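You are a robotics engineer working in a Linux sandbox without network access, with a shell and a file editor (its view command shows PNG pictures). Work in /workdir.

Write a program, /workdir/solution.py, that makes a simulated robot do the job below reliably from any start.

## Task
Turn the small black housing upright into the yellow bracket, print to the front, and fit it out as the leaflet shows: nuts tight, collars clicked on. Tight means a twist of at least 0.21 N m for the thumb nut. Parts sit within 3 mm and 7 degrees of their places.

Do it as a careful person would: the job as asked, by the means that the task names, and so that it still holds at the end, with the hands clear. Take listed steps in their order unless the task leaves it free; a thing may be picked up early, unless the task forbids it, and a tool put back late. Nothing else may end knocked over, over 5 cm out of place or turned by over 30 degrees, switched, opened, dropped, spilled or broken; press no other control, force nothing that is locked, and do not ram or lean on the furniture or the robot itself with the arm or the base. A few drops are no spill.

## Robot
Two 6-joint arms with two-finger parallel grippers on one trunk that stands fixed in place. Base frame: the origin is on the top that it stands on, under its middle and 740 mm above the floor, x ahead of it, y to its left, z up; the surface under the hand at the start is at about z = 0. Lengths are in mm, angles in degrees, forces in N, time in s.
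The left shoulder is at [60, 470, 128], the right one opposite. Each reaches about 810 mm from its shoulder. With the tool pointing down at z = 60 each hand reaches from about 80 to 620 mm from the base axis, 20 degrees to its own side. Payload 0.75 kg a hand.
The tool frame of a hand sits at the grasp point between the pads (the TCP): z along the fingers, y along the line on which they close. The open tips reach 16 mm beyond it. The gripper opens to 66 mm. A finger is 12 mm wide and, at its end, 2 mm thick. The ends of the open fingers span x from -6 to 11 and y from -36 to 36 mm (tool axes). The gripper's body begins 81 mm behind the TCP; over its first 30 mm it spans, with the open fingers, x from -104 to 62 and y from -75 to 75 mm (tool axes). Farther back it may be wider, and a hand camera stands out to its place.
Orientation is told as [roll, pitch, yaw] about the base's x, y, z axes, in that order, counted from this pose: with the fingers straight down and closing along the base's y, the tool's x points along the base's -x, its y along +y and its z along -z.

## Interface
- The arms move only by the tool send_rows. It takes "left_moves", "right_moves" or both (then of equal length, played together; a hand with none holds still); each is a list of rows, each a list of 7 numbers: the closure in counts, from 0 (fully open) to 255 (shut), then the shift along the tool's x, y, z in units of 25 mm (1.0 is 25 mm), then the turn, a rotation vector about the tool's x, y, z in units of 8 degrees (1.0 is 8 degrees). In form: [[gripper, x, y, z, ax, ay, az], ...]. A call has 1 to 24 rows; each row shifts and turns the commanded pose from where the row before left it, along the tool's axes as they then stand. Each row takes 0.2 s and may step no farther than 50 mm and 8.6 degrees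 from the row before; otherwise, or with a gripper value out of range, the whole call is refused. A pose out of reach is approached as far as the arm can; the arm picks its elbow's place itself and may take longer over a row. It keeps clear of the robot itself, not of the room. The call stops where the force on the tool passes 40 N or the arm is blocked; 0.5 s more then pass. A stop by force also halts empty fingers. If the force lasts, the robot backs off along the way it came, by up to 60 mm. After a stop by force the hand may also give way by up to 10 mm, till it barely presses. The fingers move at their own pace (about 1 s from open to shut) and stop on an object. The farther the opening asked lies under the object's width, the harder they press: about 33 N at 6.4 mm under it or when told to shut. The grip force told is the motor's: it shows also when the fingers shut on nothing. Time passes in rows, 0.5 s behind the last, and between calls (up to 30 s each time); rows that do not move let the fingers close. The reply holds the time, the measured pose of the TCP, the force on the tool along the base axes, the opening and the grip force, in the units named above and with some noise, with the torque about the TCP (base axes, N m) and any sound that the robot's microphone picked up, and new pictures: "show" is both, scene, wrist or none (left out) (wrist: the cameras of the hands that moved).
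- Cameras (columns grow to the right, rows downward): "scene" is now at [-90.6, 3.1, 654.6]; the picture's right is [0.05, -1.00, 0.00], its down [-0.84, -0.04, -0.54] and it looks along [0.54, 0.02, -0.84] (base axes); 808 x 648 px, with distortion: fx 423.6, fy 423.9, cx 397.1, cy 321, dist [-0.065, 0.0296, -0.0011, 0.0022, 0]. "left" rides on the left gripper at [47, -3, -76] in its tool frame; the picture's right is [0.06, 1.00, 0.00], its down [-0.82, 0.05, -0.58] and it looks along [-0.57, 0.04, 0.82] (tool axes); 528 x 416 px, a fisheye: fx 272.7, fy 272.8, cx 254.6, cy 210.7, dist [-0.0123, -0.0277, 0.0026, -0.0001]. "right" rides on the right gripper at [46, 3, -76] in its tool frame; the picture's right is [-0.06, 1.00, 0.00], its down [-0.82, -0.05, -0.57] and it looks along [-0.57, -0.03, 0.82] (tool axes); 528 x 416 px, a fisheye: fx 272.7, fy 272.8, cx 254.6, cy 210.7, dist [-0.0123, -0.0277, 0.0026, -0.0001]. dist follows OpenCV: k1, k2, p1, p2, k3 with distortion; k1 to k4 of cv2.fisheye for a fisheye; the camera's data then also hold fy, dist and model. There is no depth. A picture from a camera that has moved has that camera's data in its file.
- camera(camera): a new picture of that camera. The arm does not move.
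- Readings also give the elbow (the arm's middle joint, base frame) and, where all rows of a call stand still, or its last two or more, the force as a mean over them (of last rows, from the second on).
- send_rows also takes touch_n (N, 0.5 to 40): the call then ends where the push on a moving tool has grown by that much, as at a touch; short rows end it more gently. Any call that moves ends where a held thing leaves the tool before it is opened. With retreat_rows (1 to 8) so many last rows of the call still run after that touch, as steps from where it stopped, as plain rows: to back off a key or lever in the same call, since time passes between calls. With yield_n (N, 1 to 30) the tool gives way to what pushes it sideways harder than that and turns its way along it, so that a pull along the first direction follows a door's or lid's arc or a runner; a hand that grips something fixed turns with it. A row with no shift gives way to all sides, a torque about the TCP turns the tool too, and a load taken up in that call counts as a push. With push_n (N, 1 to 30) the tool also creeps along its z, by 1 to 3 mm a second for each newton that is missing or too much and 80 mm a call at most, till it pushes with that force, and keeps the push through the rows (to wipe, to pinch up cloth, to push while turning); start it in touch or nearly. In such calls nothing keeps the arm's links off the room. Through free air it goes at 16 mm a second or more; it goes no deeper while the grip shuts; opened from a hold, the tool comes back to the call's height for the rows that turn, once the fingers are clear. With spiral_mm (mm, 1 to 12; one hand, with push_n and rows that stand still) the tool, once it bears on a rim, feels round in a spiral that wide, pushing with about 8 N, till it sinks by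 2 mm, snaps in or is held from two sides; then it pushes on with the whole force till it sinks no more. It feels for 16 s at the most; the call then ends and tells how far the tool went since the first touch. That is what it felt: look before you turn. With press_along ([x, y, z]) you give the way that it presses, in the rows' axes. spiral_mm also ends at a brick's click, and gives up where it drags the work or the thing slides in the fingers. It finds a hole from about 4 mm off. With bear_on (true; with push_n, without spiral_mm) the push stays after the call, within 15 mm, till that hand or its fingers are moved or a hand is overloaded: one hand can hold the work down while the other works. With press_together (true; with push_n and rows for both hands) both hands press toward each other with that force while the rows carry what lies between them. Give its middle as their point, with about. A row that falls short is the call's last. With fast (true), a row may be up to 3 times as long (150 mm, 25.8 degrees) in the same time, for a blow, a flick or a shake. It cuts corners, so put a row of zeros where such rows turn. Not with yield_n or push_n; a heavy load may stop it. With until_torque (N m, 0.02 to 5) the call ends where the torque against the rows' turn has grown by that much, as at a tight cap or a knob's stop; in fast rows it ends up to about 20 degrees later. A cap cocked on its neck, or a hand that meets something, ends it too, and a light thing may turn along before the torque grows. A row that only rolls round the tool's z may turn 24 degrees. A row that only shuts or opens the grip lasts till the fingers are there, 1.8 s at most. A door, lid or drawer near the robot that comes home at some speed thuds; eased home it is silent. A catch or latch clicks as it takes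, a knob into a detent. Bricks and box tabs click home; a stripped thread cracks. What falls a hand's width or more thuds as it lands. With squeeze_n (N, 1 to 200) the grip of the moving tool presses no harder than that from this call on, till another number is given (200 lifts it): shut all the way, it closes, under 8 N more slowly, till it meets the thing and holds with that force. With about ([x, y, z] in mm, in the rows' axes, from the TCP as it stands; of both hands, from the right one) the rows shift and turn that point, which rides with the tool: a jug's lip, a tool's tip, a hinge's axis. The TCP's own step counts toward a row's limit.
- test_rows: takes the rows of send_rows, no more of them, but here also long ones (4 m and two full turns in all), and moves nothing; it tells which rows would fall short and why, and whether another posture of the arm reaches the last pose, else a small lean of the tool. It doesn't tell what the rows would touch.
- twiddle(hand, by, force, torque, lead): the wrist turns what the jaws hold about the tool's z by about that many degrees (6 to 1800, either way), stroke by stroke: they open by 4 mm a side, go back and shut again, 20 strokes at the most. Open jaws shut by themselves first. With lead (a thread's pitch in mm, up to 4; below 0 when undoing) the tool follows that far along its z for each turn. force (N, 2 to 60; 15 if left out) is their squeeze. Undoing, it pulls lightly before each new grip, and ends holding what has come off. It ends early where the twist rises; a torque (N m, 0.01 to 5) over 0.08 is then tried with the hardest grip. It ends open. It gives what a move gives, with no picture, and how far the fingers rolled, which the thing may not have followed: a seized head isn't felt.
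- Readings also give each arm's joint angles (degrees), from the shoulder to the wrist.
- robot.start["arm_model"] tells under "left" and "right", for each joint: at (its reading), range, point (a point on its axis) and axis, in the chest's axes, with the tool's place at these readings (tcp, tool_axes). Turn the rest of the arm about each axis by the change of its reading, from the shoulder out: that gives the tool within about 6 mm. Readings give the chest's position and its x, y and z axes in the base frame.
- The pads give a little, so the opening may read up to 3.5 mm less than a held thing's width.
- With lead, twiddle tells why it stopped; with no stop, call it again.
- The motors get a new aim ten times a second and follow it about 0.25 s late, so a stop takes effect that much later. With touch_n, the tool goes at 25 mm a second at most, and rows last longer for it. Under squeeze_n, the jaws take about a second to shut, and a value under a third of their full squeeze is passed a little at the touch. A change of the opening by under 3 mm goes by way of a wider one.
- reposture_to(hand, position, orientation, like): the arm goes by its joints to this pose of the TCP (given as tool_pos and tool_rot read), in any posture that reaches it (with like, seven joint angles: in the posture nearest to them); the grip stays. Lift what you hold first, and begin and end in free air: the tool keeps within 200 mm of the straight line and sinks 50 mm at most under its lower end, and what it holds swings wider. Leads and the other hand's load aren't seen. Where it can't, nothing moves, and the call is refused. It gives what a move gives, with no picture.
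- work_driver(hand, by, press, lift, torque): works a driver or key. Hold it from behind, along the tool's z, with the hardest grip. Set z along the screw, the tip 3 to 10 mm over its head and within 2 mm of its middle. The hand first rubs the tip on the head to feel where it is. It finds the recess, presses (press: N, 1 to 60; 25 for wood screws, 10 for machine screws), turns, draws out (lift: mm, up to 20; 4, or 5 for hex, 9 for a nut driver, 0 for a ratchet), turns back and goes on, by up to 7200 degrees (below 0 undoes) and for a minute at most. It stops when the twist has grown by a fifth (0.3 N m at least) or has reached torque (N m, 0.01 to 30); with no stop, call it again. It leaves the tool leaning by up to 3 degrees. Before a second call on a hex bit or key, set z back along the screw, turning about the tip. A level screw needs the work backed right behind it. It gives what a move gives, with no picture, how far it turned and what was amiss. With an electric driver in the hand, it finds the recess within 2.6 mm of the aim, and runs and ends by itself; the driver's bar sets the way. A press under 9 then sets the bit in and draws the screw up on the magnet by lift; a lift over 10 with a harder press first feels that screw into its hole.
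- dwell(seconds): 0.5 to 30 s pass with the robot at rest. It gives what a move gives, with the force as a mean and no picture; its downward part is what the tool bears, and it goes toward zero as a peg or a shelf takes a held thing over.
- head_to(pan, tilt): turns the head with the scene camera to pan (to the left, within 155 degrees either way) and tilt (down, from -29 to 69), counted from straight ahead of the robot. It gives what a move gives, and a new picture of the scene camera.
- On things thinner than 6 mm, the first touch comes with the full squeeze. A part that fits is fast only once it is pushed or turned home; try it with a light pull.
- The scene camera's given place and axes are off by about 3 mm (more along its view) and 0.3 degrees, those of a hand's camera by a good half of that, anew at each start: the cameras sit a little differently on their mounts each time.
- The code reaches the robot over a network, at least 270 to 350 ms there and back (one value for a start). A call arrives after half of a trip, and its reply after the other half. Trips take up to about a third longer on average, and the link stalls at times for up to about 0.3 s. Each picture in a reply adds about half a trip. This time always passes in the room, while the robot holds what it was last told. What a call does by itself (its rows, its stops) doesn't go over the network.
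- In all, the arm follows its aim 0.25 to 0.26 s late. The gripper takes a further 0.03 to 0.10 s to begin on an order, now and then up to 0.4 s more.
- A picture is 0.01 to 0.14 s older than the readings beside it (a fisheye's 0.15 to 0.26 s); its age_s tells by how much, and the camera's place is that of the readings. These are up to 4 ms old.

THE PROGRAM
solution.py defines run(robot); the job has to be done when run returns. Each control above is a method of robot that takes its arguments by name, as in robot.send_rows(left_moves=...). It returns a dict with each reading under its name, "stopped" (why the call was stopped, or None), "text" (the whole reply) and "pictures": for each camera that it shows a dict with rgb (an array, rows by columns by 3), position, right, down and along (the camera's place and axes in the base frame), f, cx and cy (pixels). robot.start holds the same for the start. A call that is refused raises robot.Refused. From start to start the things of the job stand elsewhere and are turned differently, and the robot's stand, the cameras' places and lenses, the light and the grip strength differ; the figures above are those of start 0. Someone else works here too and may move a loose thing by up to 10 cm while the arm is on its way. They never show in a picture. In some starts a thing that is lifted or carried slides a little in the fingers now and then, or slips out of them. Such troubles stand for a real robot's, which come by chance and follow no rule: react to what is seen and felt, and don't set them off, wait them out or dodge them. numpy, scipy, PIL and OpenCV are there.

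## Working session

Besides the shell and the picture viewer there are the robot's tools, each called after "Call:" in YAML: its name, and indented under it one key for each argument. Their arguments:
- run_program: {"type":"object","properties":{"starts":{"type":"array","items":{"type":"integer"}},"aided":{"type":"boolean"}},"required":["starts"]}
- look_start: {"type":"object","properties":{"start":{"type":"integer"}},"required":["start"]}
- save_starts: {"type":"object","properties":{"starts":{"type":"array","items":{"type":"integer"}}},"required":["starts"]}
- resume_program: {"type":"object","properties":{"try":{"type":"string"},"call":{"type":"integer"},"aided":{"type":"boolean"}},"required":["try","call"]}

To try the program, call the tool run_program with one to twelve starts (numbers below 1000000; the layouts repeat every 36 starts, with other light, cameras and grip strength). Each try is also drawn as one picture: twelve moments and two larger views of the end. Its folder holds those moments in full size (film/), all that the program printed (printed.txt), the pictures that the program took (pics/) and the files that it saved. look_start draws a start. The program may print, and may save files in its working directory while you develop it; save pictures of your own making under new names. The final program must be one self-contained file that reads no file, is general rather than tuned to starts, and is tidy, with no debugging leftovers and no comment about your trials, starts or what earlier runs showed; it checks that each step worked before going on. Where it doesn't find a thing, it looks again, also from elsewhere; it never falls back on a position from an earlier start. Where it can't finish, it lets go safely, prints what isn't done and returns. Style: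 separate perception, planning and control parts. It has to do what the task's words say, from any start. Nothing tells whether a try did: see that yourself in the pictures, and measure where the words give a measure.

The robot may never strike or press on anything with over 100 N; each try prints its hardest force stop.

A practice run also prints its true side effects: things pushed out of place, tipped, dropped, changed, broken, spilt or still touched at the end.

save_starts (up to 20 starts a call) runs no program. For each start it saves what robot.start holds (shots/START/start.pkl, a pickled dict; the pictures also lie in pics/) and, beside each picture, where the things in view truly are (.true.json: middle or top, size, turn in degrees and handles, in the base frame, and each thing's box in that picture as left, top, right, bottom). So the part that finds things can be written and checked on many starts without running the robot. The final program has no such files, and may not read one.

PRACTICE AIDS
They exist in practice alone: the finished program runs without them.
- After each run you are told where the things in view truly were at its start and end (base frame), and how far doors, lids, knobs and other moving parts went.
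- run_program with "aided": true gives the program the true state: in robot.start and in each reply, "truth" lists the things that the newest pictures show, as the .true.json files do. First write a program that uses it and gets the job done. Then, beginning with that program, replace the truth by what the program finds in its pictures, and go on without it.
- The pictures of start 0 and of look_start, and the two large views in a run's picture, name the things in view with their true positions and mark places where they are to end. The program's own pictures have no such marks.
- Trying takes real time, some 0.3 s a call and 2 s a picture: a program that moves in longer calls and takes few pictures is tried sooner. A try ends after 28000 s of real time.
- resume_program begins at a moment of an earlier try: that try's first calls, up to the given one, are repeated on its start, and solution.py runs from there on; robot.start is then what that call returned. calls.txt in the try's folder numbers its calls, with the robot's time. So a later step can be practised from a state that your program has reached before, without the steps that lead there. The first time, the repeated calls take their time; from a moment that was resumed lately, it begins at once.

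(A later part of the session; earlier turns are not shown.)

```bash
cd /workdir/dev; cat b.sh; ls; wc -l src/*.py; ls ../runs | tail -8; sed -n 385,400p ../runs/025_start74/calls.txt; head -40 ../runs/026_start74/log.txt
```

```text
#!/bin/bash
cd /workdir/dev; cat src/*.py exp/h.py "$@" > /workdir/solution.py; python3 -m py_compile /workdir/solution.py
b.sh
ba0.py
base0.py
cal.pkl
cam0.py
ed.py
exp
fing.py
ja.py
l0.py
lg.sh
m0.jpg
m1.jpg
m2.jpg
models.py
mont.py
off.py
pre.py
sh.py
src
src_v1
t1.py
t10.py
t11.py
t12.py
t13.py
t14.py
t15.py
t16.py
t17.py
t17b.py
t18.py
t19.py
t2.py
t20.py
t21.py
t22.py
t23.py
t24.py
t25.py
t26.py
t27.py
t28.py
t29.py
t3.py
t30.py
t31.py
t32.py
t33.py
t34.py
t35.py
t36.py
t37.py
t38.py
t39.py
t4.py
t40.py
t41.py
t42.py
t43.py
t44.py
t45.py
t46.py
t5.py
t6.py
t7.py
t8.py
t9.py
tools.py
tr.py
v.jpg
v2.jpg
v2.py
    83 src/00_head.py
   120 src/10_shapes.py
   152 src/15_things.py
   238 src/20_vision.py
    53 src/25_locate.py
   205 src/27_survey.py
    59 src/30_calib.py
   173 src/40_plan.py
   160 src/45_choose.py
   197 src/47_bench.py
   329 src/50_arm.py
   398 src/60_job.py
  2167 total
024_start40
024_start57
024_start62
025_start73
025_start74
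025_start75
025_start98
026_start74
385 847.4 s send_rows
386 848.8 s send_rows
387 850.2 s send_rows
388 851.6 s send_rows
389 852.6 s send_rows
390 854.4 s send_rows
391 856.0 s send_rows
392 857.2 s send_rows
393 857.5 s camera
394 861.9 s send_rows
395 862.1 s camera
396 867.6 s send_rows
397 868.6 s send_rows
398 868.9 s camera
399 870.9 s send_rows
400 872.1 s send_rows
[396] localise 0.95 126 [-0.1 -0.8 -1.  -0.   0.1 -0. ]
[397]     ! left hand out of reach, approached as far as the arm can: row 7 (row 7: the arm would meet the other arm; short by 15.0 mm and 4.0 degrees) stopped in row 7 (left hand): the force on the tool passed its limit at 49 N (the readings are from after the stop) (hand on the other arm); the comma
[397]    lower 12 [ 8.8 62.  73.4] [ 2.9  0.8 18.3]
[398]     ! left hand out of reach, approached as far as the arm can: row 3 (row 3: the arm would meet the other arm; short by 12.0 mm and 2.0 degrees) stopped in row 4 (left hand): the force on the tool passed its limit at 44 N (the readings are from after the stop) (hand on the other arm); the comma
[398]    lower 4 [12.8 58.4 84.3] [ 4.4  0.7 16.4]
[399]     ! left hand out of reach, approached as far as the arm can: row 3 (row 3: the arm would meet the other arm; short by 12.0 mm and 2.0 degrees) stopped in row 4 (left hand): the force on the tool passed its limit at 48 N (the readings are from after the stop) (hand on the other arm); the comma
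[399]    lower 0 [16.3 55.6 91.3] [ 5.6  1.1 13.8]
[400]     ! left hand out of reach, approached as far as the arm can: row 3 (row 3: the arm would meet the other arm; short by 11.0 mm and 2.0 degrees) stopped in row 4 (left hand): the force on the tool passed its limit at 42 N (the readings are from after the stop) (hand on the other arm); the comma
[400]    lower 0 [20.6 52.1 94.7] [ 6.6  1.2 11.6]
[425] left thumb nut -1 84.9:-0.24 82.2:-0.28 79.2:-0.43 76.5:-0.45 74.2:-0.55 71.2:-0.59 67.9:-0.54 65.2:-0.63 62.4:-0.68 59.4:-0.68 56.7:-0.70 53.7:-0.71 50.9:-0.76 47.9:-0.75 44.9:-0.78 42.1:-0.90 39.0:-0.91 35.6:-0.74 33.6:-0.98 29.7:-0.65 27.2:-0.75 26.2:-1.24 [-7.7, 19.3, 5.2]
[427]     ! left hand out of reach, approached as far as the arm can: row 3 (row 3: the arm would meet the other arm; short by 0.0 mm and 8.0 degrees)
[460] left thumb nut 1 8.0:-0.21 11.0:-0.24 13.4:-0.09 15.9:-0.02 18.9:0.01 22.0:-0.05 25.0:0.01 28.0:0.04 30.7:0.04 34.0:0.02 36.7:0.05 39.8:0.06 42.7:0.09 45.4:0.08 48.2:0.12 51.0:0.15 54.3:0.13 57.1:0.15 59.9:0.15 63.0:0.09 66.0:0.12 68.9:0.17 71.6:0.20 74.4:0.14 77.5:0.22 80.1:0.27 83.2:0.21 86.3:0.24 89.4:0.24 92.3:0.28 95.1:0.28 98.1:0.24 [9.3, 1.0, 1.2]
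[483] left thumb nut -1 89.2:-0.04 86.0:-0.04 83.1:0.01 80.1:-0.01 77.0:0.02 74.1:-0.03 71.5:-0.18 69.2:-0.23 66.2:-0.26 63.3:-0.27 60.5:-0.34 58.0:-0.41 54.9:-0.40 51.9:-0.38 49.3:-0.39 46.1:-0.40 43.2:-0.44 40.4:-0.52 37.5:-0.55 34.6:-0.51 31.6:-0.48 28.9:-0.59 [-11.0, 5.4, 6.2]
[486]     ! the right wrist leant on something, up to 10 N
[490]     ! stopped in row 3 (right hand): the force on the tool passed its limit at 62 N (the readings are from after the stop); the commanded pose is now the me
[490] Traceback (most recent call last):
  File "solution.py", line 2221, in run
    try: experiment(Spy(robot))
         ~~~~~~~~~~^^^^^^^^^^^^
  File "solution.py", line 2232, in experiment
    job.go(arm, shifted(middle, 36 * UP)); job.observe(arm)
    ~~~~~~^^^^^^^^^^^^^^^^^^^^^^^^^^^^^^^
  File "solution.py", line 1818, in go
    raise Trouble('the arm was stopped on its way' if path else 'there is no clear route')
<run_path>.Trouble: the arm was stopped on its way

[490] END cpu 5
```

```bash
cd /workdir/dev; cat src/60_job.py
```

```text
# ======================================================================================
# Control: the job
# ======================================================================================

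class Job:
    def __init__(self, robot):
        self.link = Link(robot)
        self.arms = {side: Arm(self.link, side) for side in ('left', 'right')}
        self.bench = Bench({side: arm.linkage for side, arm in self.arms.items()})

    def tasks(self):
        """What has to be done, in order."""
        yield 'find the bracket', self.find_bracket
        for side in self.arms:
            yield f'calibrate the {side} arm', partial(self.calibrate, side)
        yield 'take stock', self.take_stock
        for step in self.bench.steps:
            yield f'fit the {step.name}', partial(self.fit, step)
            if step.kind is NUT:
                yield f'tighten the {step.name}', partial(self.screw_down, step)

    def insist(self, name, task, tries=7):
        """Tries a task until it has worked, and withdraws after each try that has not. Tells whether it has."""
        for _ in range(tries):
            try:
                task()
                return True
            except Trouble as trouble:
                print(f'Could not {name}: {trouble}.')
                log('TROUBLE', name, trouble)
                if isinstance(trouble, Mishap):
                    self.bench.fallen.add(trouble.kind)
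                    self.bench.lost[trouble.kind] = trouble.place
                self.withdraw()
        return False

    # ---- moving about

    def go(self, arm, goal):
        """Takes a clear route to a tool pose."""
        load = (arm.held.kind.shape, arm.in_hand) if arm.held else None
        opening = max(arm.opening, FULL_OPENING * (1 - arm.closure / 255))
        path = plan_route(Surroundings(arm.linkage, self.bench.bodies(), opening, load), arm.tool, goal)
        if path:
            arm.parked = False
            if arm.follow(path):
                return
        self.bench.failed.append((arm.side, goal))
        raise Trouble('the arm was stopped on its way' if path else 'there is no clear route')

    def park(self, *arms):
        for arm in arms or self.arms.values():
            if not arm.parked:
                self.go(arm, parking_pose(arm.linkage))
                arm.parked = True

    def use(self, side):
        """An arm, with the other one out of its way."""
        self.park(*(arm for arm in self.arms.values() if arm.side != side))
        return self.arms[side]

    def withdraw(self):
        """Leaves what a hand holds on the table, and parks the arms."""
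        for arm in self.arms.values():
            with suppress(Trouble):
                if arm.held:
                    self.put_away(arm)
            for _ in range(3):
                with suppress(Trouble):
                    if not arm.parked:
                        arm.relax()
                        if arm.closure == closure_for(0):
                            arm.set_fingers(arm.opening + 10)
                        arm.rise(45)
                        self.park(arm)

    # ---- looking

    def survey(self):
        """Takes in the table with the scene camera, and returns its top view."""
        self.park()
        picture = self.link.picture('scene')
        correct_scene_camera(picture, [arm.linkage.shoulder for arm in self.arms.values()])
        view = self.bench.take_in(picture)
        keep(picture, 'scene', B=self.bench.bracket and self.bench.bracket.pose, loose=[(t.kind.name, t.pose) for t in self.bench.loose])
        log('SURVEY', *[f'{t.kind.name[-6:]}{t.middle[:2].round()}' + ('' if t.pose[2, 2] > 0.9 else 'L') for t in self.bench.loose], self.bench.leaflet and self.bench.leaflet.pose[:2, 3])
        return view

    def find_bracket(self):
        self.bench.take_in(self.link.picture('scene'))
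        self.park()
        self.bench.bracket = None  # the arms may have hidden a part of it
        self.survey()
        for pan in (35, -35, 0):
            if not self.bench.bracket:
                self.link.call('head_to', pan=pan, tilt=50)
                self.survey()
        if not self.bench.bracket:
            raise Trouble('it is not to be seen')

    def observe(self, arm):
        """A picture from a hand at rest, whose pose is corrected by the bracket in it."""
        arm.relax()
        picture = arm.look()
        fit = arm.localise(picture, [self.bench.bracket.body], self.bench.clutter())
        log('localise', round(fit.score, 2), fit.count, fit.step)
        return picture

    def looks_at(self, target, count):
        """So many hands' pictures of a point, from different sides, each with its arm."""
        for side, view in itertools.islice(self.bench.views_of(target), 0, None, 3):
            with suppress(Trouble):
                arm = self.use(side)
                arm.closure = closure_for(FULL_OPENING)
                self.go(arm, view)
                count -= 1
                yield arm, self.observe(arm)
            if count == 0:
                return

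    def search(self, kind, view):
        """Looks with the hands where a part was lost and where the scene camera cannot, until none of a kind is missing."""
        bench, looks = self.bench, 0
        places = bench.hiding_places(view)
        place = bench.lost[kind] * [1, 1, 0] + 10 * UP if kind in bench.lost else None
        while bench.lacks(kind) and len(places) and looks < 12:
            place, radius = bench.likeliest(places, kind) if looks or place is None else place, 80
            log('SEARCH', place, len(places))
            for arm, picture in self.looks_at(place, 1):
                places, radius = places[~bench.search_in(picture, arm.own_bodies(picture)).shows(places)], 30
                keep(picture, 'search', B=bench.bracket.pose, w=arm.opening, loose=[(t.kind.name, t.pose) for t in bench.loose])
            places, looks = places[np.linalg.norm(places - place, axis=1) > radius], looks + (1 if radius == 30 else 0.2)
        if bench.lacks(kind):
            bench.disproved.clear()
            raise Trouble(f'a {kind.name} is not to be seen')

    def take_stock(self):
        """Looks for the parts that are hidden from the outset. What is not found is looked for again when it is needed."""
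        for kind in filter(self.bench.lacks, PARTS):
            with suppress(Trouble):
                self.search(kind, self.survey())

    def calibrate(self, side):
        """Learns an arm's errors from a few views of the bracket."""
        arm, good = self.use(side), 0
        for goal in calibration_views(Surroundings(arm.linkage, self.bench.bodies(), FULL_OPENING), self.bench.bracket):
            with suppress(Trouble):
                self.go(arm, goal)
                arm.relax()
                picture = arm.look()
                arm.calibrate_mount(picture)
                fit = arm.localise(picture, [self.bench.bracket.body], self.bench.clutter())
                log('calibrate', arm.side, arm.mount[:3, 3], round(fit.score, 2), fit.count, fit.step)
                keep(picture, 'cal', B=self.bench.bracket.pose)
                good += fit.score > 0.7
            if good == 4:
                return
        if good < 2:
            raise Trouble('its camera does not find the bracket')

    # ---- picking up and putting down

    def pick(self, arm, thing, grasp):
        """Takes a thing up, or returns False if it turns out to rest elsewhere."""
        kind, bench = thing.kind, self.bench
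        arm.closure = closure_for(bench.opening_for(arm.side, thing, thing.pose @ grasp))
        self.go(arm, shifted(thing.pose @ grasp, 42 * UP))
        picture = self.observe(arm)
        seen = locate(picture, thing, bench.bodies(thing) + arm.own_bodies(picture), kind in bench.fallen)
        keep(picture, 'measure', B=bench.bracket.pose, thing=(seen or thing).pose, kind=kind.name, w=arm.opening, prior=thing.pose)
        if not seen:
            bench.disprove(thing)
            bench.failed.append((arm.side, arm.tool))
            raise Trouble(f'the {kind.name} is not where it was')
        off, thing.pose = difference(seen.pose, thing.pose), seen.pose
        log('measure', kind.name, off)
        if np.linalg.norm(off) > 16:
            return False
        goal = thing.pose @ grasp
        if arm.come_down(goal):
            arm.set_fingers(0)
        log('closed', arm.opening, difference(goal, arm.tool))
        if abs(arm.opening - kind.width) > 7:
            bench.failed.append((arm.side, goal))
            raise Mishap(kind, goal, f'the fingers did not get hold of the {kind.name}')
        bench.loose.remove(thing)
        arm.take(thing)
        arm.rise(30)
        return True

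    def measure_load(self, arm, picture):
        """Corrects the pose of the held thing in the hand."""
        others = [(finger_shape(arm.opening), picture.tool)] + self.bench.bodies()
        in_hand, score = fit_held(picture, arm.held.kind, arm.as_gripped, others)
        log('load', round(score, 2), carry(in_hand, arm.held.kind.grip) - carry(arm.as_gripped, arm.held.kind.grip), turn_vector(in_hand[:3, :3] @ arm.as_gripped[:3, :3].T))
        if score > 0.35:
            arm.in_hand = in_hand
        keep(picture, 'load', B=self.bench.bracket.pose, thing=picture.tool @ arm.in_hand, kind=arm.held.kind.name, w=arm.opening, gripped=arm.as_gripped, fitted=[(t.kind.name, t.pose) for t in self.bench.placed])

    def hold_at(self, arm, frame):
        """Brings the held thing to a pose, also if it has slid in the fingers on the way. Returns a picture from there."""
        for _ in range(3):
            self.go(arm, frame @ inverse(arm.in_hand))
            picture, before = self.observe(arm), arm.in_hand
            self.measure_load(arm, picture)
            if np.linalg.norm(difference(arm.in_hand, before) * [1, 1, 1, 2, 2, 2]) < 8:
                return picture
            arm.as_gripped = arm.in_hand
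        raise Trouble(f'the {arm.held.kind.name} does not stay put in the fingers')

    def set_down(self, arm, goal):
        """Leaves the held thing on the table."""
        thing = arm.held
        self.hold_at(arm, shifted(goal, 26 * UP))
        arm.lower(goal @ inverse(arm.in_hand), (14, 6), carry(arm.in_hand, thing.kind.middle))
        arm.sink(20)
        log('down', difference(arm.tool @ arm.in_hand, goal), arm.read('force'))
        thing.pose = shifted(goal, difference(arm.tool @ arm.in_hand, goal)[:3] * [1, 1, 0])
        self.bench.loose.append(thing)
        arm.let_go()

    def put_away(self, arm):
        """Frees a hand: onto a free spot if there is a way to one, else onto what is under it."""
        for goal in itertools.islice(self.bench.chooser(arm.held).ways_down(arm.side, arm.tool, arm.in_hand), 4):
            with suppress(Trouble):
                self.set_down(arm, goal)
            if not arm.held:
                return
        arm.sink(300)
        arm.let_go()

    def make_room(self):
        """Moves the parts that the upright housing would put out of reach."""
        for _ in range(5):
            thing, transfer = self.bench.plan_clearing()
            if not thing:
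                return
            log('CLEAR', thing.kind.name, thing.middle, transfer.side, tool_angles(transfer.grasp), transfer.goal[:3, 3])
            arm = self.use(transfer.side)
            if self.pick(arm, thing, transfer.grasp):
                self.set_down(arm, transfer.goal)

    def bring(self, step):
        """Gets a part for a step into a hand, by way of the table if need be. Returns the arm and the part's goal."""
        for _ in range(6):
            thing, plan = self.bench.plan(step)
            if not plan:
                for thing in self.bench.parts(step.kind):
                    self.bench.disprove(thing)  # a closer look may show that it rests otherwise
                raise Trouble(f'no {step.kind.name} can be reached')
            log('PLAN', step.name, thing.pose[:3, 3], [(t.side, tool_angles(t.grasp), t.goal[:3, 3], round(t.effort)) for t in plan])
            arm = self.use(plan[0].side)
            if self.pick(arm, thing, plan[0].grasp):
                if len(plan) == 1:
                    return arm, plan[0].goal
                self.set_down(arm, plan[0].goal)
        raise Trouble(f'the {step.kind.name} does not get to its place')

    # ---- fitting

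    def on_seat(self, arm, picture, step, goal):
        """The goal, corrected by where a picture shows the tower or the spout that the part goes to."""
        if not step.base:
            return goal
        base = self.bench.fitted[step.base]
        fit = fit_seat(picture, base, step.place[:3, 3] + step.entry * UP, arm.own_bodies(picture) + self.bench.bodies(base))
        log('seat', round(fit.score, 2), fit.count, fit.step)
        return fit.motion @ goal if fit.score > 0.4 and fit.count > 18 else goal

    def align(self, arm, step, goal):
        """Holds the part just over its place, lined up by the camera. Returns the corrected goal."""
        picture = self.hold_at(arm, goal @ pose(step.aside + (step.entry + 24) * UP))
        near = self.on_seat(arm, picture, step, goal) @ pose(np.multiply(step.aside, 0.5))
        arm.lower(near @ inverse(arm.in_hand), (step.entry + 18, step.entry + 12), carry(arm.in_hand, step.point))
        picture = self.observe(arm)
        self.measure_load(arm, picture)
        goal = self.on_seat(arm, picture, step, goal)
        if Surroundings(arm.linkage, self.bench.bodies(), arm.opening).clearance(goal @ inverse(arm.in_hand)) < -4:
            raise Trouble(f'the {step.kind.name} has shifted too far in the fingers')
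        return goal

    def insert(self, arm, step, goal):
        """Feels the held part into its place. Tells whether it is there."""
        tool, point, clicks = goal @ inverse(arm.in_hand), carry(arm.in_hand, step.point), self.link.clicks
        if not step.snug:
            arm.lower(tool, (step.entry + 7, step.entry + 3), point)
        elif arm.tip_in(shifted(tool, step.entry * UP), point):
            tool = shifted(tool, -arm.miss(tool, point) * [1, 1, 0])
        else:
            return False
        if not arm.feel_in(tool, point, step.within, twist=1.2 * (not step.kind.round)):
            return False
        if step.kind is COLLAR:
            return arm.click_on(clicks + 1) or arm.click_on(clicks + 1)
        self.measure_load(arm, self.observe(arm))
        log('home', difference(arm.tool @ arm.in_hand, goal))
        return carry(arm.tool @ arm.in_hand, step.point)[2] - carry(goal, step.point)[2] < step.within + 2

    def seat(self, arm, step, goal):
        """Gets the held part into its place, and returns that as it was seen."""
        for _ in range(3):
            seen = self.align(arm, step, goal)
            if self.insert(arm, step, seen):
                return seen
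            log('NOT IN', step.name)
            arm.rise(max(5, seen[2, 3] + step.entry + 15 - (arm.tool @ arm.in_hand)[2, 3]))
        self.bench.failed.append((arm.side, arm.tool))
        raise Trouble('it does not go in')

    def confirm(self, step, arm, picture):
        """Books a step as done if a hand's picture shows its part in place."""
        bench, thing = self.bench, self.bench.presumed
        keep(picture, 'after', B=bench.bracket.pose, w=arm.opening, thing=thing.pose, kind=thing.kind.name, fitted=[(t.kind.name, t.pose) for t in bench.fitted.values()])
        if step.sinks:
            thing = shows_in_bore(picture, step.kind, thing.pose[:3, 3] + (step.sinks + step.entry) * UP) and thing
        else:
            thing = find_in_place(picture, thing, bench.bodies(thing) + arm.own_bodies(picture))
        log('confirm', step.name, bool(thing))
        if thing:
            bench.fitted[step.name], bench.presumed = thing, None
        return bool(thing)

    def fit(self, step):
        """One try at a step of the leaflet."""
        bench, view = self.bench, self.survey()
        if bench.lacks(step.kind):
            if bench.presumed and any(self.confirm(step, *look) for look in self.looks_at(bench.presumed.middle, 3)):
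                return
            self.search(step.kind, view)
        bench.presumed = None
        if step.kind is HOUSING:
            self.make_room()
        goal = bench.goal(step)
        try:
            arm, goal = self.bring(step)
            goal = self.seat(arm, step, goal)
            arm.let_go()
        except Mishap:
            bench.presumed = Thing(step.kind, shifted(goal, -step.sinks * UP))
            raise
        bench.presumed = Thing(step.kind, shifted(goal, -step.sinks * UP))
        if not self.confirm(step, arm, self.observe(arm)):
            raise Trouble('it is not seen in its place')

    def screw_down(self, step):
        """Runs a nut down its stud in strokes of the last joint, and tightens it."""
        bench, nut = self.bench, self.bench.fitted[step.name]
        grip = bench.goal(step)[:3, 3] * [1, 1, 0] + (PEDESTAL_TOP + CLAMP.height + 8) * UP
        side, start, stroke = bench.plan_turning(nut, grip)
        log('strokes', side, stroke, start is not None and tool_angles(start))
        if not side:
            raise Trouble('there is no room to turn it')
        arm, middle, wide = self.use(side), start @ pose(rotation=turn(stroke / 2 * UP)), NUT.width + 10
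        arm.closure = closure_for(wide + 2)
        self.go(arm, shifted(middle, 36 * UP))
        self.observe(arm)
        arm.come_down(middle, FINGER_TIP * UP)

        def rolled():
            return turn_vector(start[:3, :3].T @ arm.tool[:3, :3])[2]

        turned, twist = 0.0, 0.0
        try:
            for _ in range(int(4000 / stroke) + 6):
                if np.linalg.norm(arm.miss(middle, FINGER_TIP * UP)) > 6:
                    raise Trouble('the fingers are not round it')
                arm.roll(wide, -rolled())
                if (climbed := -arm.miss(middle, FINGER_TIP * UP)[2]) > 1.8:
                    arm.lower(arm.tool, [0.3 - climbed])
                free = arm.roll(0, stroke, pace=24 if turned < 1800 else 12, until_torque=0.18)
                turned += rolled()
                log('stroke', round(turned), round(rolled()), -arm.miss(middle, FINGER_TIP * UP), arm.opening, round(arm.twist, 2), arm.read('force'))
                if abs(arm.opening - NUT.width) > 4:
                    raise Trouble('the fingers have lost it')
                if not free:
                    arm.roll(wide, -rolled())
                    arm.set_fingers(0)
                    if (twist := arm.tighten(min(stroke, 60))) > TWIST_ENOUGH:
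                        break
        finally:
            arm.roll(wide, stroke / 2 - rolled())
        arm.rise(35)
        log('TIGHT', twist, turned)
        if twist <= TWIST_ENOUGH:
            raise Trouble('it does not get tight')
        nut.pose = pose(grip - 8 * UP)
        picture = self.observe(arm)
        keep(picture, 'tight', B=bench.bracket.pose, w=arm.opening, thing=nut.pose, kind=nut.kind.name, fitted=[(t.kind.name, t.pose) for t in bench.fitted.values()])
        log('tight seen', bool(find_in_place(picture, nut, bench.bodies(nut) + arm.own_bodies(picture))))


def run(robot):
    job = Job(robot)
    tasks = list(job.tasks())
    while tasks and job.insist(*tasks[0]):
        tasks.pop(0)
    job.withdraw()
    print('Not done: ' + ', '.join(name for name, _ in tasks) + '.' if tasks else 'The cable guide is assembled.')
```

```bash
cd /workdir/dev; cat exp/x15.py; cat exp/h.py; cat src/00_head.py src/50_arm.py
```

```text
def experiment(robot):
    job = restore('/workdir/runs/025_start74/cp_fit_spring.pkl', robot); bench = job.bench
    for name in ('left thumb nut', 'right thumb nut'):
        step = next(s for s in bench.steps if s.name == name); nut = bench.fitted[name]
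        grip = bench.goal(step)[:3, 3] * [1, 1, 0] + (PEDESTAL_TOP + CLAMP.height + 8) * UP
        side, start, stroke = bench.plan_turning(nut, grip)
        arm, middle, wide = job.use(side), start @ pose(rotation=turn(stroke / 2 * UP)), NUT.width + 10
        arm.closure = closure_for(wide + 2)
        job.go(arm, shifted(middle, 36 * UP)); job.observe(arm)
        arm.come_down(middle, FINGER_TIP * UP)
        rolled = lambda: turn_vector(start[:3, :3].T @ arm.tool[:3, :3])[2]
        arm.roll(wide, stroke / 2 - 2); arm.set_fingers(0)
        for way, n in ((-1, 22), (1, 32), (-1, 22)):
            out = []
            for k in range(n):
                arm.play([arm.aim @ pose(rotation=turn(way * 3 * UP))], rest=2)
                out.append(f'{rolled():.1f}:{arm.twist:.2f}')
            log(name, way, *out, arm.read('force'))
            arm.relax()
            if way < 0:
                arm.roll(wide, -30); arm.set_fingers(0)
        arm.roll(wide, stroke / 2 - rolled()); arm.rise(35)


# ---------------- development harness ----------------
import pickle, time, os, traceback
np.set_printoptions(suppress=True, precision=1, linewidth=250)
_LOG = open('log.txt', 'a', buffering=1)
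def log(*a):
    __builtins__['print'](f'[{Spy.n}]', *a, file=_LOG) if isinstance(__builtins__, dict) else __builtins__.print(f'[{Spy.n}]', *a, file=_LOG)
class Spy:
    n = 0
    calls = []
    def __init__(self, robot):
        self.robot = robot; self.start = robot.start; self.Refused = robot.Refused; self.truth = robot.start.get('truth')
    def __getattr__(self, name):
        def call(**k):
            r = getattr(self.robot, name)(**k)
            Spy.n += 1
            if r.get('truth') is not None: self.truth = r['truth']
            extra = [l[:150] for l in r['text'].split('\n') if l.strip() and not l.startswith(('t:', 'left_', 'right_', 'chest', 'head pan', 'left joints allow', 'right joints allow', 'stops so far'))]
            if name != 'camera' and extra: log('    !', *extra)
            Spy.calls.append((Spy.n, name, k, {a: b for a, b in r.items() if a != 'pictures'}))
            return r
        return call
def keep(picture, tag, **more):
    d = dict(jpg=cv2.imencode('.png', picture.rgb)[1], pose=picture.pose, focal=picture.focal, middle=picture.middle, k=picture.k, fisheye=picture.fisheye,
             tool=getattr(picture, 'tool', None), reading=getattr(picture, 'reading', None), **more)
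    pickle.dump(d, open(f'k{Spy.n:04d}_{tag}.pkl', 'wb'))
def finish():
    pickle.dump(dict(calls=Spy.calls), open('calls.pkl', 'wb'))
def checkpoint(name, state):
    link = state.link; robot = link.robot; link.robot = None
    readings = link.readings; link.readings = {k: v for k, v in readings.items() if k != 'pictures'}
    class P(pickle.Pickler):
        def persistent_id(self, o):
            if isinstance(o, (Kind, Shape, type, dict)):
                for k, v in globals().items():
                    if o is v and k.isidentifier() and not k.startswith('__') and (not isinstance(o, type) or o.__module__ == Arm.__module__): return k
    with open(f'cp_{name}.pkl', 'wb') as f: P(f).dump((Spy.n, state))
    link.robot = robot; link.readings = readings
def restore(path, robot):
    class U(pickle.Unpickler):
        def persistent_load(self, k): return globals()[k]
    Spy.n, state = U(open(path, 'rb')).load()
    state.link.robot = robot; state.bench.steps = assembly_steps()
    return state
_insist = Job.insist
def insist(self, name, task, **k):
    checkpoint(name.replace('the ', '').replace(' ', '_'), self)
    log('TASK', name, 't', self.link.readings['t'], 'cpu', round(time.process_time()))
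    return _insist(self, name, task, **k)
Job.insist = insist
experiment = run
def run(robot):
    try: experiment(Spy(robot))
    except Exception: log(traceback.format_exc()); print(traceback.format_exc()[-120:])
    finally: log('END cpu', round(time.process_time())); finish()
"""Assemble the cable guide: housing, toe clamps, thumb nuts, spring, slider, spouts and collars.

Lengths are in mm, angles in degrees, poses are 4 x 4 matrices in the base frame.
The file has four parts: geometry, perception, planning and control.
"""
import copy
import itertools
from contextlib import suppress
from dataclasses import dataclass, field
from functools import partial

import cv2
import numpy as np
from scipy.spatial import ConvexHull
from scipy.spatial.transform import Rotation

# ======================================================================================
# Geometry: poses and the shapes of the things
# ======================================================================================

UP = np.array([0.0, 0.0, 1.0])


def unit(v):
    v = np.asarray(v, float)
    return v / (np.linalg.norm(v, axis=-1, keepdims=True) + 1e-12)


def turn(vector):
    """Rotation matrix of a rotation vector."""
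    return cv2.Rodrigues(np.radians(np.asarray(vector, float)))[0]


def turn_vector(matrix):
    return Rotation.from_matrix(matrix).as_rotvec(degrees=True)


def pose(position=(0, 0, 0), rotation=np.eye(3)):
    out = np.eye(4)
    out[:3, :3], out[:3, 3] = rotation, position
    return out


def inverse(frame):
    return pose(-frame[:3, :3].T @ frame[:3, 3], frame[:3, :3].T)


def carry(frame, points):
    """Points given in a frame, in the frame's parent."""
    return np.asarray(points, float) @ frame[:3, :3].T + frame[:3, 3]


def shifted(frame, by):
    return pose(frame[:3, 3] + by, frame[:3, :3])


def nudge(step, pivot):
    """Rigid motion of a shift step[:3] and a turn step[3:] about a pivot."""
    rotation = turn(step[3:])
    return pose(pivot + step[:3] - rotation @ pivot, rotation)


def difference(goal, start):
    """Shift and turn, along the base axes, that lead from one pose to another."""
    return np.r_[goal[:3, 3] - start[:3, 3], turn_vector(goal[:3, :3] @ start[:3, :3].T)]


def displaced(frame, step):
    return pose(frame[:3, 3] + step[:3], turn(step[3:]) @ frame[:3, :3])


def heading(vector):
    return float(np.degrees(np.arctan2(vector[1], vector[0])))


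def angle_between(a, b):
    return float(np.degrees(np.arccos(np.clip(unit(a) @ unit(b), -1, 1))))


def wrapped(angle):
    return (angle + 180) % 360 - 180


# ======================================================================================
# Control: one arm
# ======================================================================================

# The twist is read with the wrist's friction in it, so these lie well above the 0.21 N m that a nut needs.
TWIST_WANTED, TWIST_ENOUGH = 0.37, 0.31


def joint_play(posture):
    """How far friction holds each joint back from its aim; the shoulder's grows with the reach."""
    return np.array([0.13, 0.3 + 0.0017 * np.hypot(*(posture.points[3] - posture.points[0])[:2]), 0.38, 0.18, 0.2, 0.18])


def closure_for(opening):
    return 255 * (1 - np.clip(opening / FULL_OPENING, 0, 1))


class Trouble(Exception):
    """A step did not go as planned."""


class Mishap(Trouble):
    """A part may have fallen or been knocked over."""

    def __init__(self, kind, tool, message):
        super().__init__(message)
        self.kind, self.place = kind, tool[:3, 3]


class Link:
    """The robot's controls and its newest readings."""

    def __init__(self, robot):
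        self.robot = robot
        self.readings = robot.start
        self.clicks = 0  # catches that were heard to take, less those heard to let go

    def call(self, control, **arguments):
        try:
            reply = getattr(self.robot, control)(**arguments)
        except self.robot.Refused as refusal:
            raise Trouble(f'{control} was refused: {refusal}') from refusal
        heard = reply.get('heard') or ''
        self.clicks += heard.count('snap') - heard.count('pop')
        if 'left_tool_pos' in reply:
            self.readings = reply
        return reply

    def picture(self, camera):
        return Picture(self.call('camera', camera=camera)['pictures'][camera])


class Arm:
    """Moves one hand. `aim` is what the motors are told, `reading` what they tell, `tool` where the hand truly is."""

    def __init__(self, link, side):
        start = link.readings
        self.link, self.side = link, side
        self.linkage = Linkage(start['arm_model'][side], np.array(start['chest position']))
        self.error = PoseError(self.linkage)
        self.aim = self.reading
        self.told_mount = inverse(self.reading) @ Picture(start['pictures'][side]).pose
        self.mount = self.told_mount
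        self.mount_doubt = np.diag([2.5, 2.5, 2.5, 0.1, 0.1, 0.1]) ** 2
        self.closure = 0.0
        self.held = None
        self.in_hand = self.as_gripped = None
        self.parked = False

    def read(self, name):
        return self.link.readings[f'{self.side}_{name}']

    @property
    def reading(self):
        return pose(self.read('tool_pos'), tool_rotation(*self.read('tool_rot')[::-1]))

    @property
    def tool(self):
        return self.error.true(self.reading)

    @property
    def opening(self):
        return self.read('width')

    @property
    def twist(self):
        """The torque with which the hand turns what it holds."""
        return float(-np.dot(self.read('torque'), self.reading[:3, 2]))

    def send(self, rows, **options):
        """Sends shifts and turns along the tool's axes. Tells whether they all ran."""
        for first in range(0, len(rows), 24):
            batch = rows[first:first + 24]
            moves = [[float(value) for value in (self.closure, *row[:3] / 25, *row[3:] / 8)] for row in batch]
            reply = self.link.call('send_rows', **{f'{self.side}_moves': moves}, **options)
            short = reply['stopped'] or 'out of reach' in reply['text']
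            for row in batch:
                self.aim = self.reading if short else self.aim @ pose(row[:3], turn(row[3:]))
            if self.held and ('left the tool' in reply['text'] or self.opening < self.held.kind.width - 9):
                kind, self.held = self.held.kind, None
                raise Mishap(kind, self.tool, f'the {kind.name} has slipped out of the fingers')
            if short:
                return False
        return True

    def play(self, aims, rest=0, **options):
        """Sends aims, and then some rows at rest. Tells whether they all ran."""
        rows, last = [], self.aim
        for aim in aims:
            step = difference(aim, last)
            count = int(np.ceil(max(np.linalg.norm(step[:3]) / 48, np.linalg.norm(step[3:]) / 8.4, 0.1)))
            for _ in range(count):
                rows.append((step.reshape(2, 3) @ last[:3, :3]).ravel() / count)
                last = displaced(last, step / count)
        return self.send(rows + [np.zeros(6)] * rest, **options)

    def lead(self, posture):
        """By how much each joint's aim is ahead of it."""
        play = joint_play(posture)
        return np.clip(wrapped(self.linkage.posture(self.aim).joints - posture.joints), -play, play)

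    def follow(self, path, touching=False):
        """Moves along true poses, leading each joint by as much as its friction holds it back."""
        posture = self.linkage.posture(self.reading)
        lead, run, aims = self.lead(posture), np.zeros(6), []
        for tool in path:
            before, posture = posture, self.linkage.posture(self.error.reading(tool))
            play, step = joint_play(posture), posture.joints - before.joints
            lead, run = np.clip(lead + play * step / 0.06, -play, play), np.clip(run + step, -1.5, 1.5)
            aims.append(posture.bent(lead))
        arrived = self.play(aims, rest=1)
        if arrived and not touching:
            # In free air a joint trails by its play at most; the rest is gravity's, and is left out of the aim.
            posture = self.linkage.posture(self.reading)
            self.aim = posture.bent(np.where(np.abs(run) == 1.5, lead, self.lead(posture)))
        return arrived

    def relax(self):
        """Aims at where the hand is, so that it neither creeps nor presses."""
        self.play(leg(self.aim, self.reading, step=6))

    def sparing_shoulder(self, goal, point):
        """The goal, leaned a little about a point where that saves the shoulder from turning back through its play."""
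        now = self.linkage.posture(self.reading)
        way = np.sign(np.round(self.lead(now)[1]))
        for angle in sorted(np.arange(-3, 3.1, 0.25), key=abs):
            leaned = nudge(np.r_[0, 0, 0, angle * now.axes[1]], carry(goal, point)) @ goal
            if way * (self.linkage.posture(self.error.reading(leaned)).joints[1] - now.joints[1]) >= 0:
                return leaned
        return goal

    def lower(self, goal, heights, point=TIP, touching=False):
        """Comes down toward a goal in stages; each stage makes up for the miss of the one before."""
        for height in heights:
            self.follow(leg(self.tool, self.sparing_shoulder(shifted(goal, height * UP), point), step=16), touching)
            log('   lower', height, -self.miss(shifted(goal, height * UP), point), turn_vector(goal[:3, :3].T @ self.tool[:3, :3]))

    def come_down(self, goal, point=TIP):
        """Brings the open fingers down around something, anew if they overshoot. Tells whether they are near enough."""
        for _ in range(3):
            self.lower(goal, (12, 4), point)
            for _ in range(2):
                if np.linalg.norm(self.miss(goal, point)) > 1.8 and self.miss(goal, point)[2] < 1.5:
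                    self.lower(goal, [0], point)
            if np.linalg.norm(self.miss(goal, point)) < 3 or self.miss(goal, point)[2] < -4:
                break
        self.relax()
        return np.linalg.norm(self.miss(goal, point) - 1.5 * UP) < 5.5

    def rise(self, height):
        self.follow(leg(self.tool, shifted(self.tool, height * UP), step=12))

    def miss(self, goal, point):
        """What a point of the tool frame still has to go to its place at the goal."""
        return carry(goal, point) - carry(self.tool, point)

    def bear(self, aims=(), rest=0, force=2.5):
        """Follows aims, or rests, while it sinks slowly until it bears on something. Returns how far it sank."""
        before = self.reading[2, 3]
        complete = self.play(aims, rest, push_n=force, press_along=[float(value) for value in -self.tool[2, :3]])
        sunk = before - self.reading[2, 3]
        if complete:
            self.aim = shifted(self.aim, -sunk * UP)
        return sunk

    def sink(self, depth):
        """Sinks by a depth, or as far as it can."""
        while depth > 0:
            rows = int(np.clip(1.6 * depth, 6, 24))
            sunk = self.bear(rest=rows)
            if sunk < 0.25 * rows:
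                return
            depth -= sunk

    def feel_in(self, goal, point, within, twist=0.0):
        """Lowers a part to a goal step by step; where it is held up, it hops and tries a little aside.

        The arm is soft, so a step that is held up presses only lightly. Tells whether the part has got there.
        """
        aim = goal
        for hop in range(14):
            height, drop = -self.miss(goal, point)[2], 4.0
            while True:
                wanted = max(height - drop, -2.0)
                self.lower(aim, [wanted], point, touching=True)
                before, height = height, -self.miss(goal, point)[2]
                log('feel', hop, -self.miss(goal, point), 'F', self.read('force'))
                if height < 0.5 or before - height < 0.35 * (before - wanted):
                    break
                drop = min(drop + 1.5, 8.0)
            if height <= within:
                break
            angle = 2.4 * hop
            aside = 0.8 * np.sqrt(hop) * np.array([np.cos(angle), np.sin(angle), 0])
            aim = nudge(np.r_[aside, 0, 0, twist * np.sin(1.7 * hop)], carry(goal, point)) @ goal
            self.follow(leg(self.tool, shifted(aim, (height + 4) * UP)))
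        self.relax()
        return height <= within

    def tip_in(self, mouth, point, lean=8.0):
        """Gets a close-fitting part into a bore: tipped, its low edge dips in and leads it as it slides across.

        `mouth` is the tool pose at which the part's end, `point`, stands upright in the mouth of the bore.
        """
        pivot, ahead = carry(mouth, point), unit(mouth[:3, 0] * [1, 1, 0])
        ahead = max((ahead, -ahead), key=lambda way: min(15, self.linkage.posture(leaning(mouth, pivot, way, lean)).slack))
        aside = np.cross(UP, ahead)
        for offset in (0.0, 1.8, -1.8):
            self.lower(shifted(leaning(mouth, pivot, ahead, lean), offset * aside - 3 * ahead), (10, 4), point)
            self.sink(6)
            for _ in range(3):
                log('tip', offset, -self.miss(mouth, point) @ np.c_[ahead, aside, UP], 'F', self.read('force'))
                if self.miss(mouth, point)[2] > 5.5:
                    break
                self.bear([shifted(self.aim, 0.55 * k * ahead + 1.8 * np.sin(k * np.pi / 2) * aside) for k in range(1, 9)])
            log('tipped', offset, -self.miss(mouth, point) @ np.c_[ahead, aside, UP], 'F', self.read('force'))
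            self.relax()
            if self.miss(mouth, point)[2] > 3:
                self.bear([leaning(self.aim, carry(self.aim, point), ahead, -lean * share) for share in np.linspace(0.2, 1, 5)])
                self.relax()
                return True
            self.rise(12)
        return False

    def click_on(self, clicks):
        """Presses the held part down, harder and harder, until the count of clicks is reached. Tells whether it is."""
        if self.link.clicks < clicks:
            self.sink(6)
        for _ in range(9):
            if self.link.clicks >= clicks or self.read('force')[2] > 20:
                break
            self.play([shifted(self.aim, -2.5 * UP)], rest=3)
            log('   press', self.tool[:3, 3], self.read('force'))
        self.relax()
        return self.link.clicks >= clicks

    def roll(self, opening, angle, pace=24.0, **options):
        """Sets the fingers, then turns the last joint alone. Tells whether it turned all the way."""
        self.closure = closure_for(opening)
        count = int(abs(angle) // pace) + 1
        return self.send([np.zeros(6)] + [np.r_[0, 0, 0, angle / count * UP]] * count, **options)

    def tighten(self, room):
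        """Turns what the fingers hold in small steps, until it is tight or they slip. Returns the greatest twist."""
        most = 0.0
        for count in range(int(room / 3)):
            self.play([self.aim @ pose(rotation=turn(3 * UP))], rest=2)
            most = max(most, self.twist)
            log('   tighten', round(self.twist, 2), self.opening)
            if most > TWIST_WANTED or self.twist < most - 0.15 or count > 3 and most < 0.12:
                break
        self.relax()
        return most

    def set_fingers(self, opening):
        self.closure = closure_for(opening)
        self.play([], rest=1)

    def take(self, thing):
        """Notes that the fingers have shut on a thing, which has drawn it into their middle."""
        self.held, self.in_hand = thing, inverse(self.tool) @ thing.pose
        self.in_hand[1, 3] -= carry(self.in_hand, thing.kind.grip)[1]
        self.as_gripped = self.in_hand

    def let_go(self):
        """Opens a little and draws the fingers off the held thing."""
        thing, self.held = Thing(self.held.kind, self.tool @ self.in_hand), None
        self.relax()
        self.set_fingers(thing.kind.width + 10)
        self.rise(thing.top - carry(self.tool, TIP)[2] + 22)

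    def look(self):
        """A picture of the hand's camera, placed where the camera is believed to be."""
        picture = self.link.picture(self.side)
        picture.reading = picture.pose @ inverse(self.told_mount)
        self.place_camera(picture)
        return picture

    def place_camera(self, picture):
        picture.tool = self.error.true(picture.reading)
        picture.pose = picture.tool @ self.mount

    def own_bodies(self, picture):
        """The fingers and what they hold."""
        bodies = [(finger_shape(self.opening), picture.tool)]
        return bodies + ([(self.held.kind.shape, picture.tool @ self.in_hand)] if self.held else [])

    def calibrate_mount(self, picture):
        """Finds the camera's place on the gripper from where it sees the open fingers."""
        picture.pose = self.mount
        fit = fit_fingers(picture, self.opening, self.mount_doubt)
        if fit.score > 0.6:
            self.mount = inverse(fit.motion) @ self.mount
            self.mount_doubt = np.linalg.inv(np.linalg.inv(self.mount_doubt) + fit.information)
        self.place_camera(picture)
        return fit

    def localise(self, picture, fixed, others):
        """Learns where the hand is from the fixed bodies in its picture."""
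        doubt = self.error.doubt(picture.reading)
        blur = np.sqrt(np.trace(doubt[:3, :3])) * 1.5 + np.sqrt(np.trace(doubt[3:, 3:])) * 5
        fit = fit_edges(picture, fixed, others + self.own_bodies(picture), picture.tool[:3, 3], 4 * doubt + np.diag([1, 1, 1, 0.1, 0.1, 0.1]),
                        search=int(np.clip(2 * blur, 8, 44)), reaches=(10, 6, 4, 2.5) if blur > 8 else (5, 3, 2))
        if fit.score > 0.5 and fit.count > 40:
            self.error.learn(picture.reading, fit.information, -fit.evidence, [0.15, 0.15, 0.15, 0.05, 0.05, 0.05])
            self.place_camera(picture)
        return fit
```

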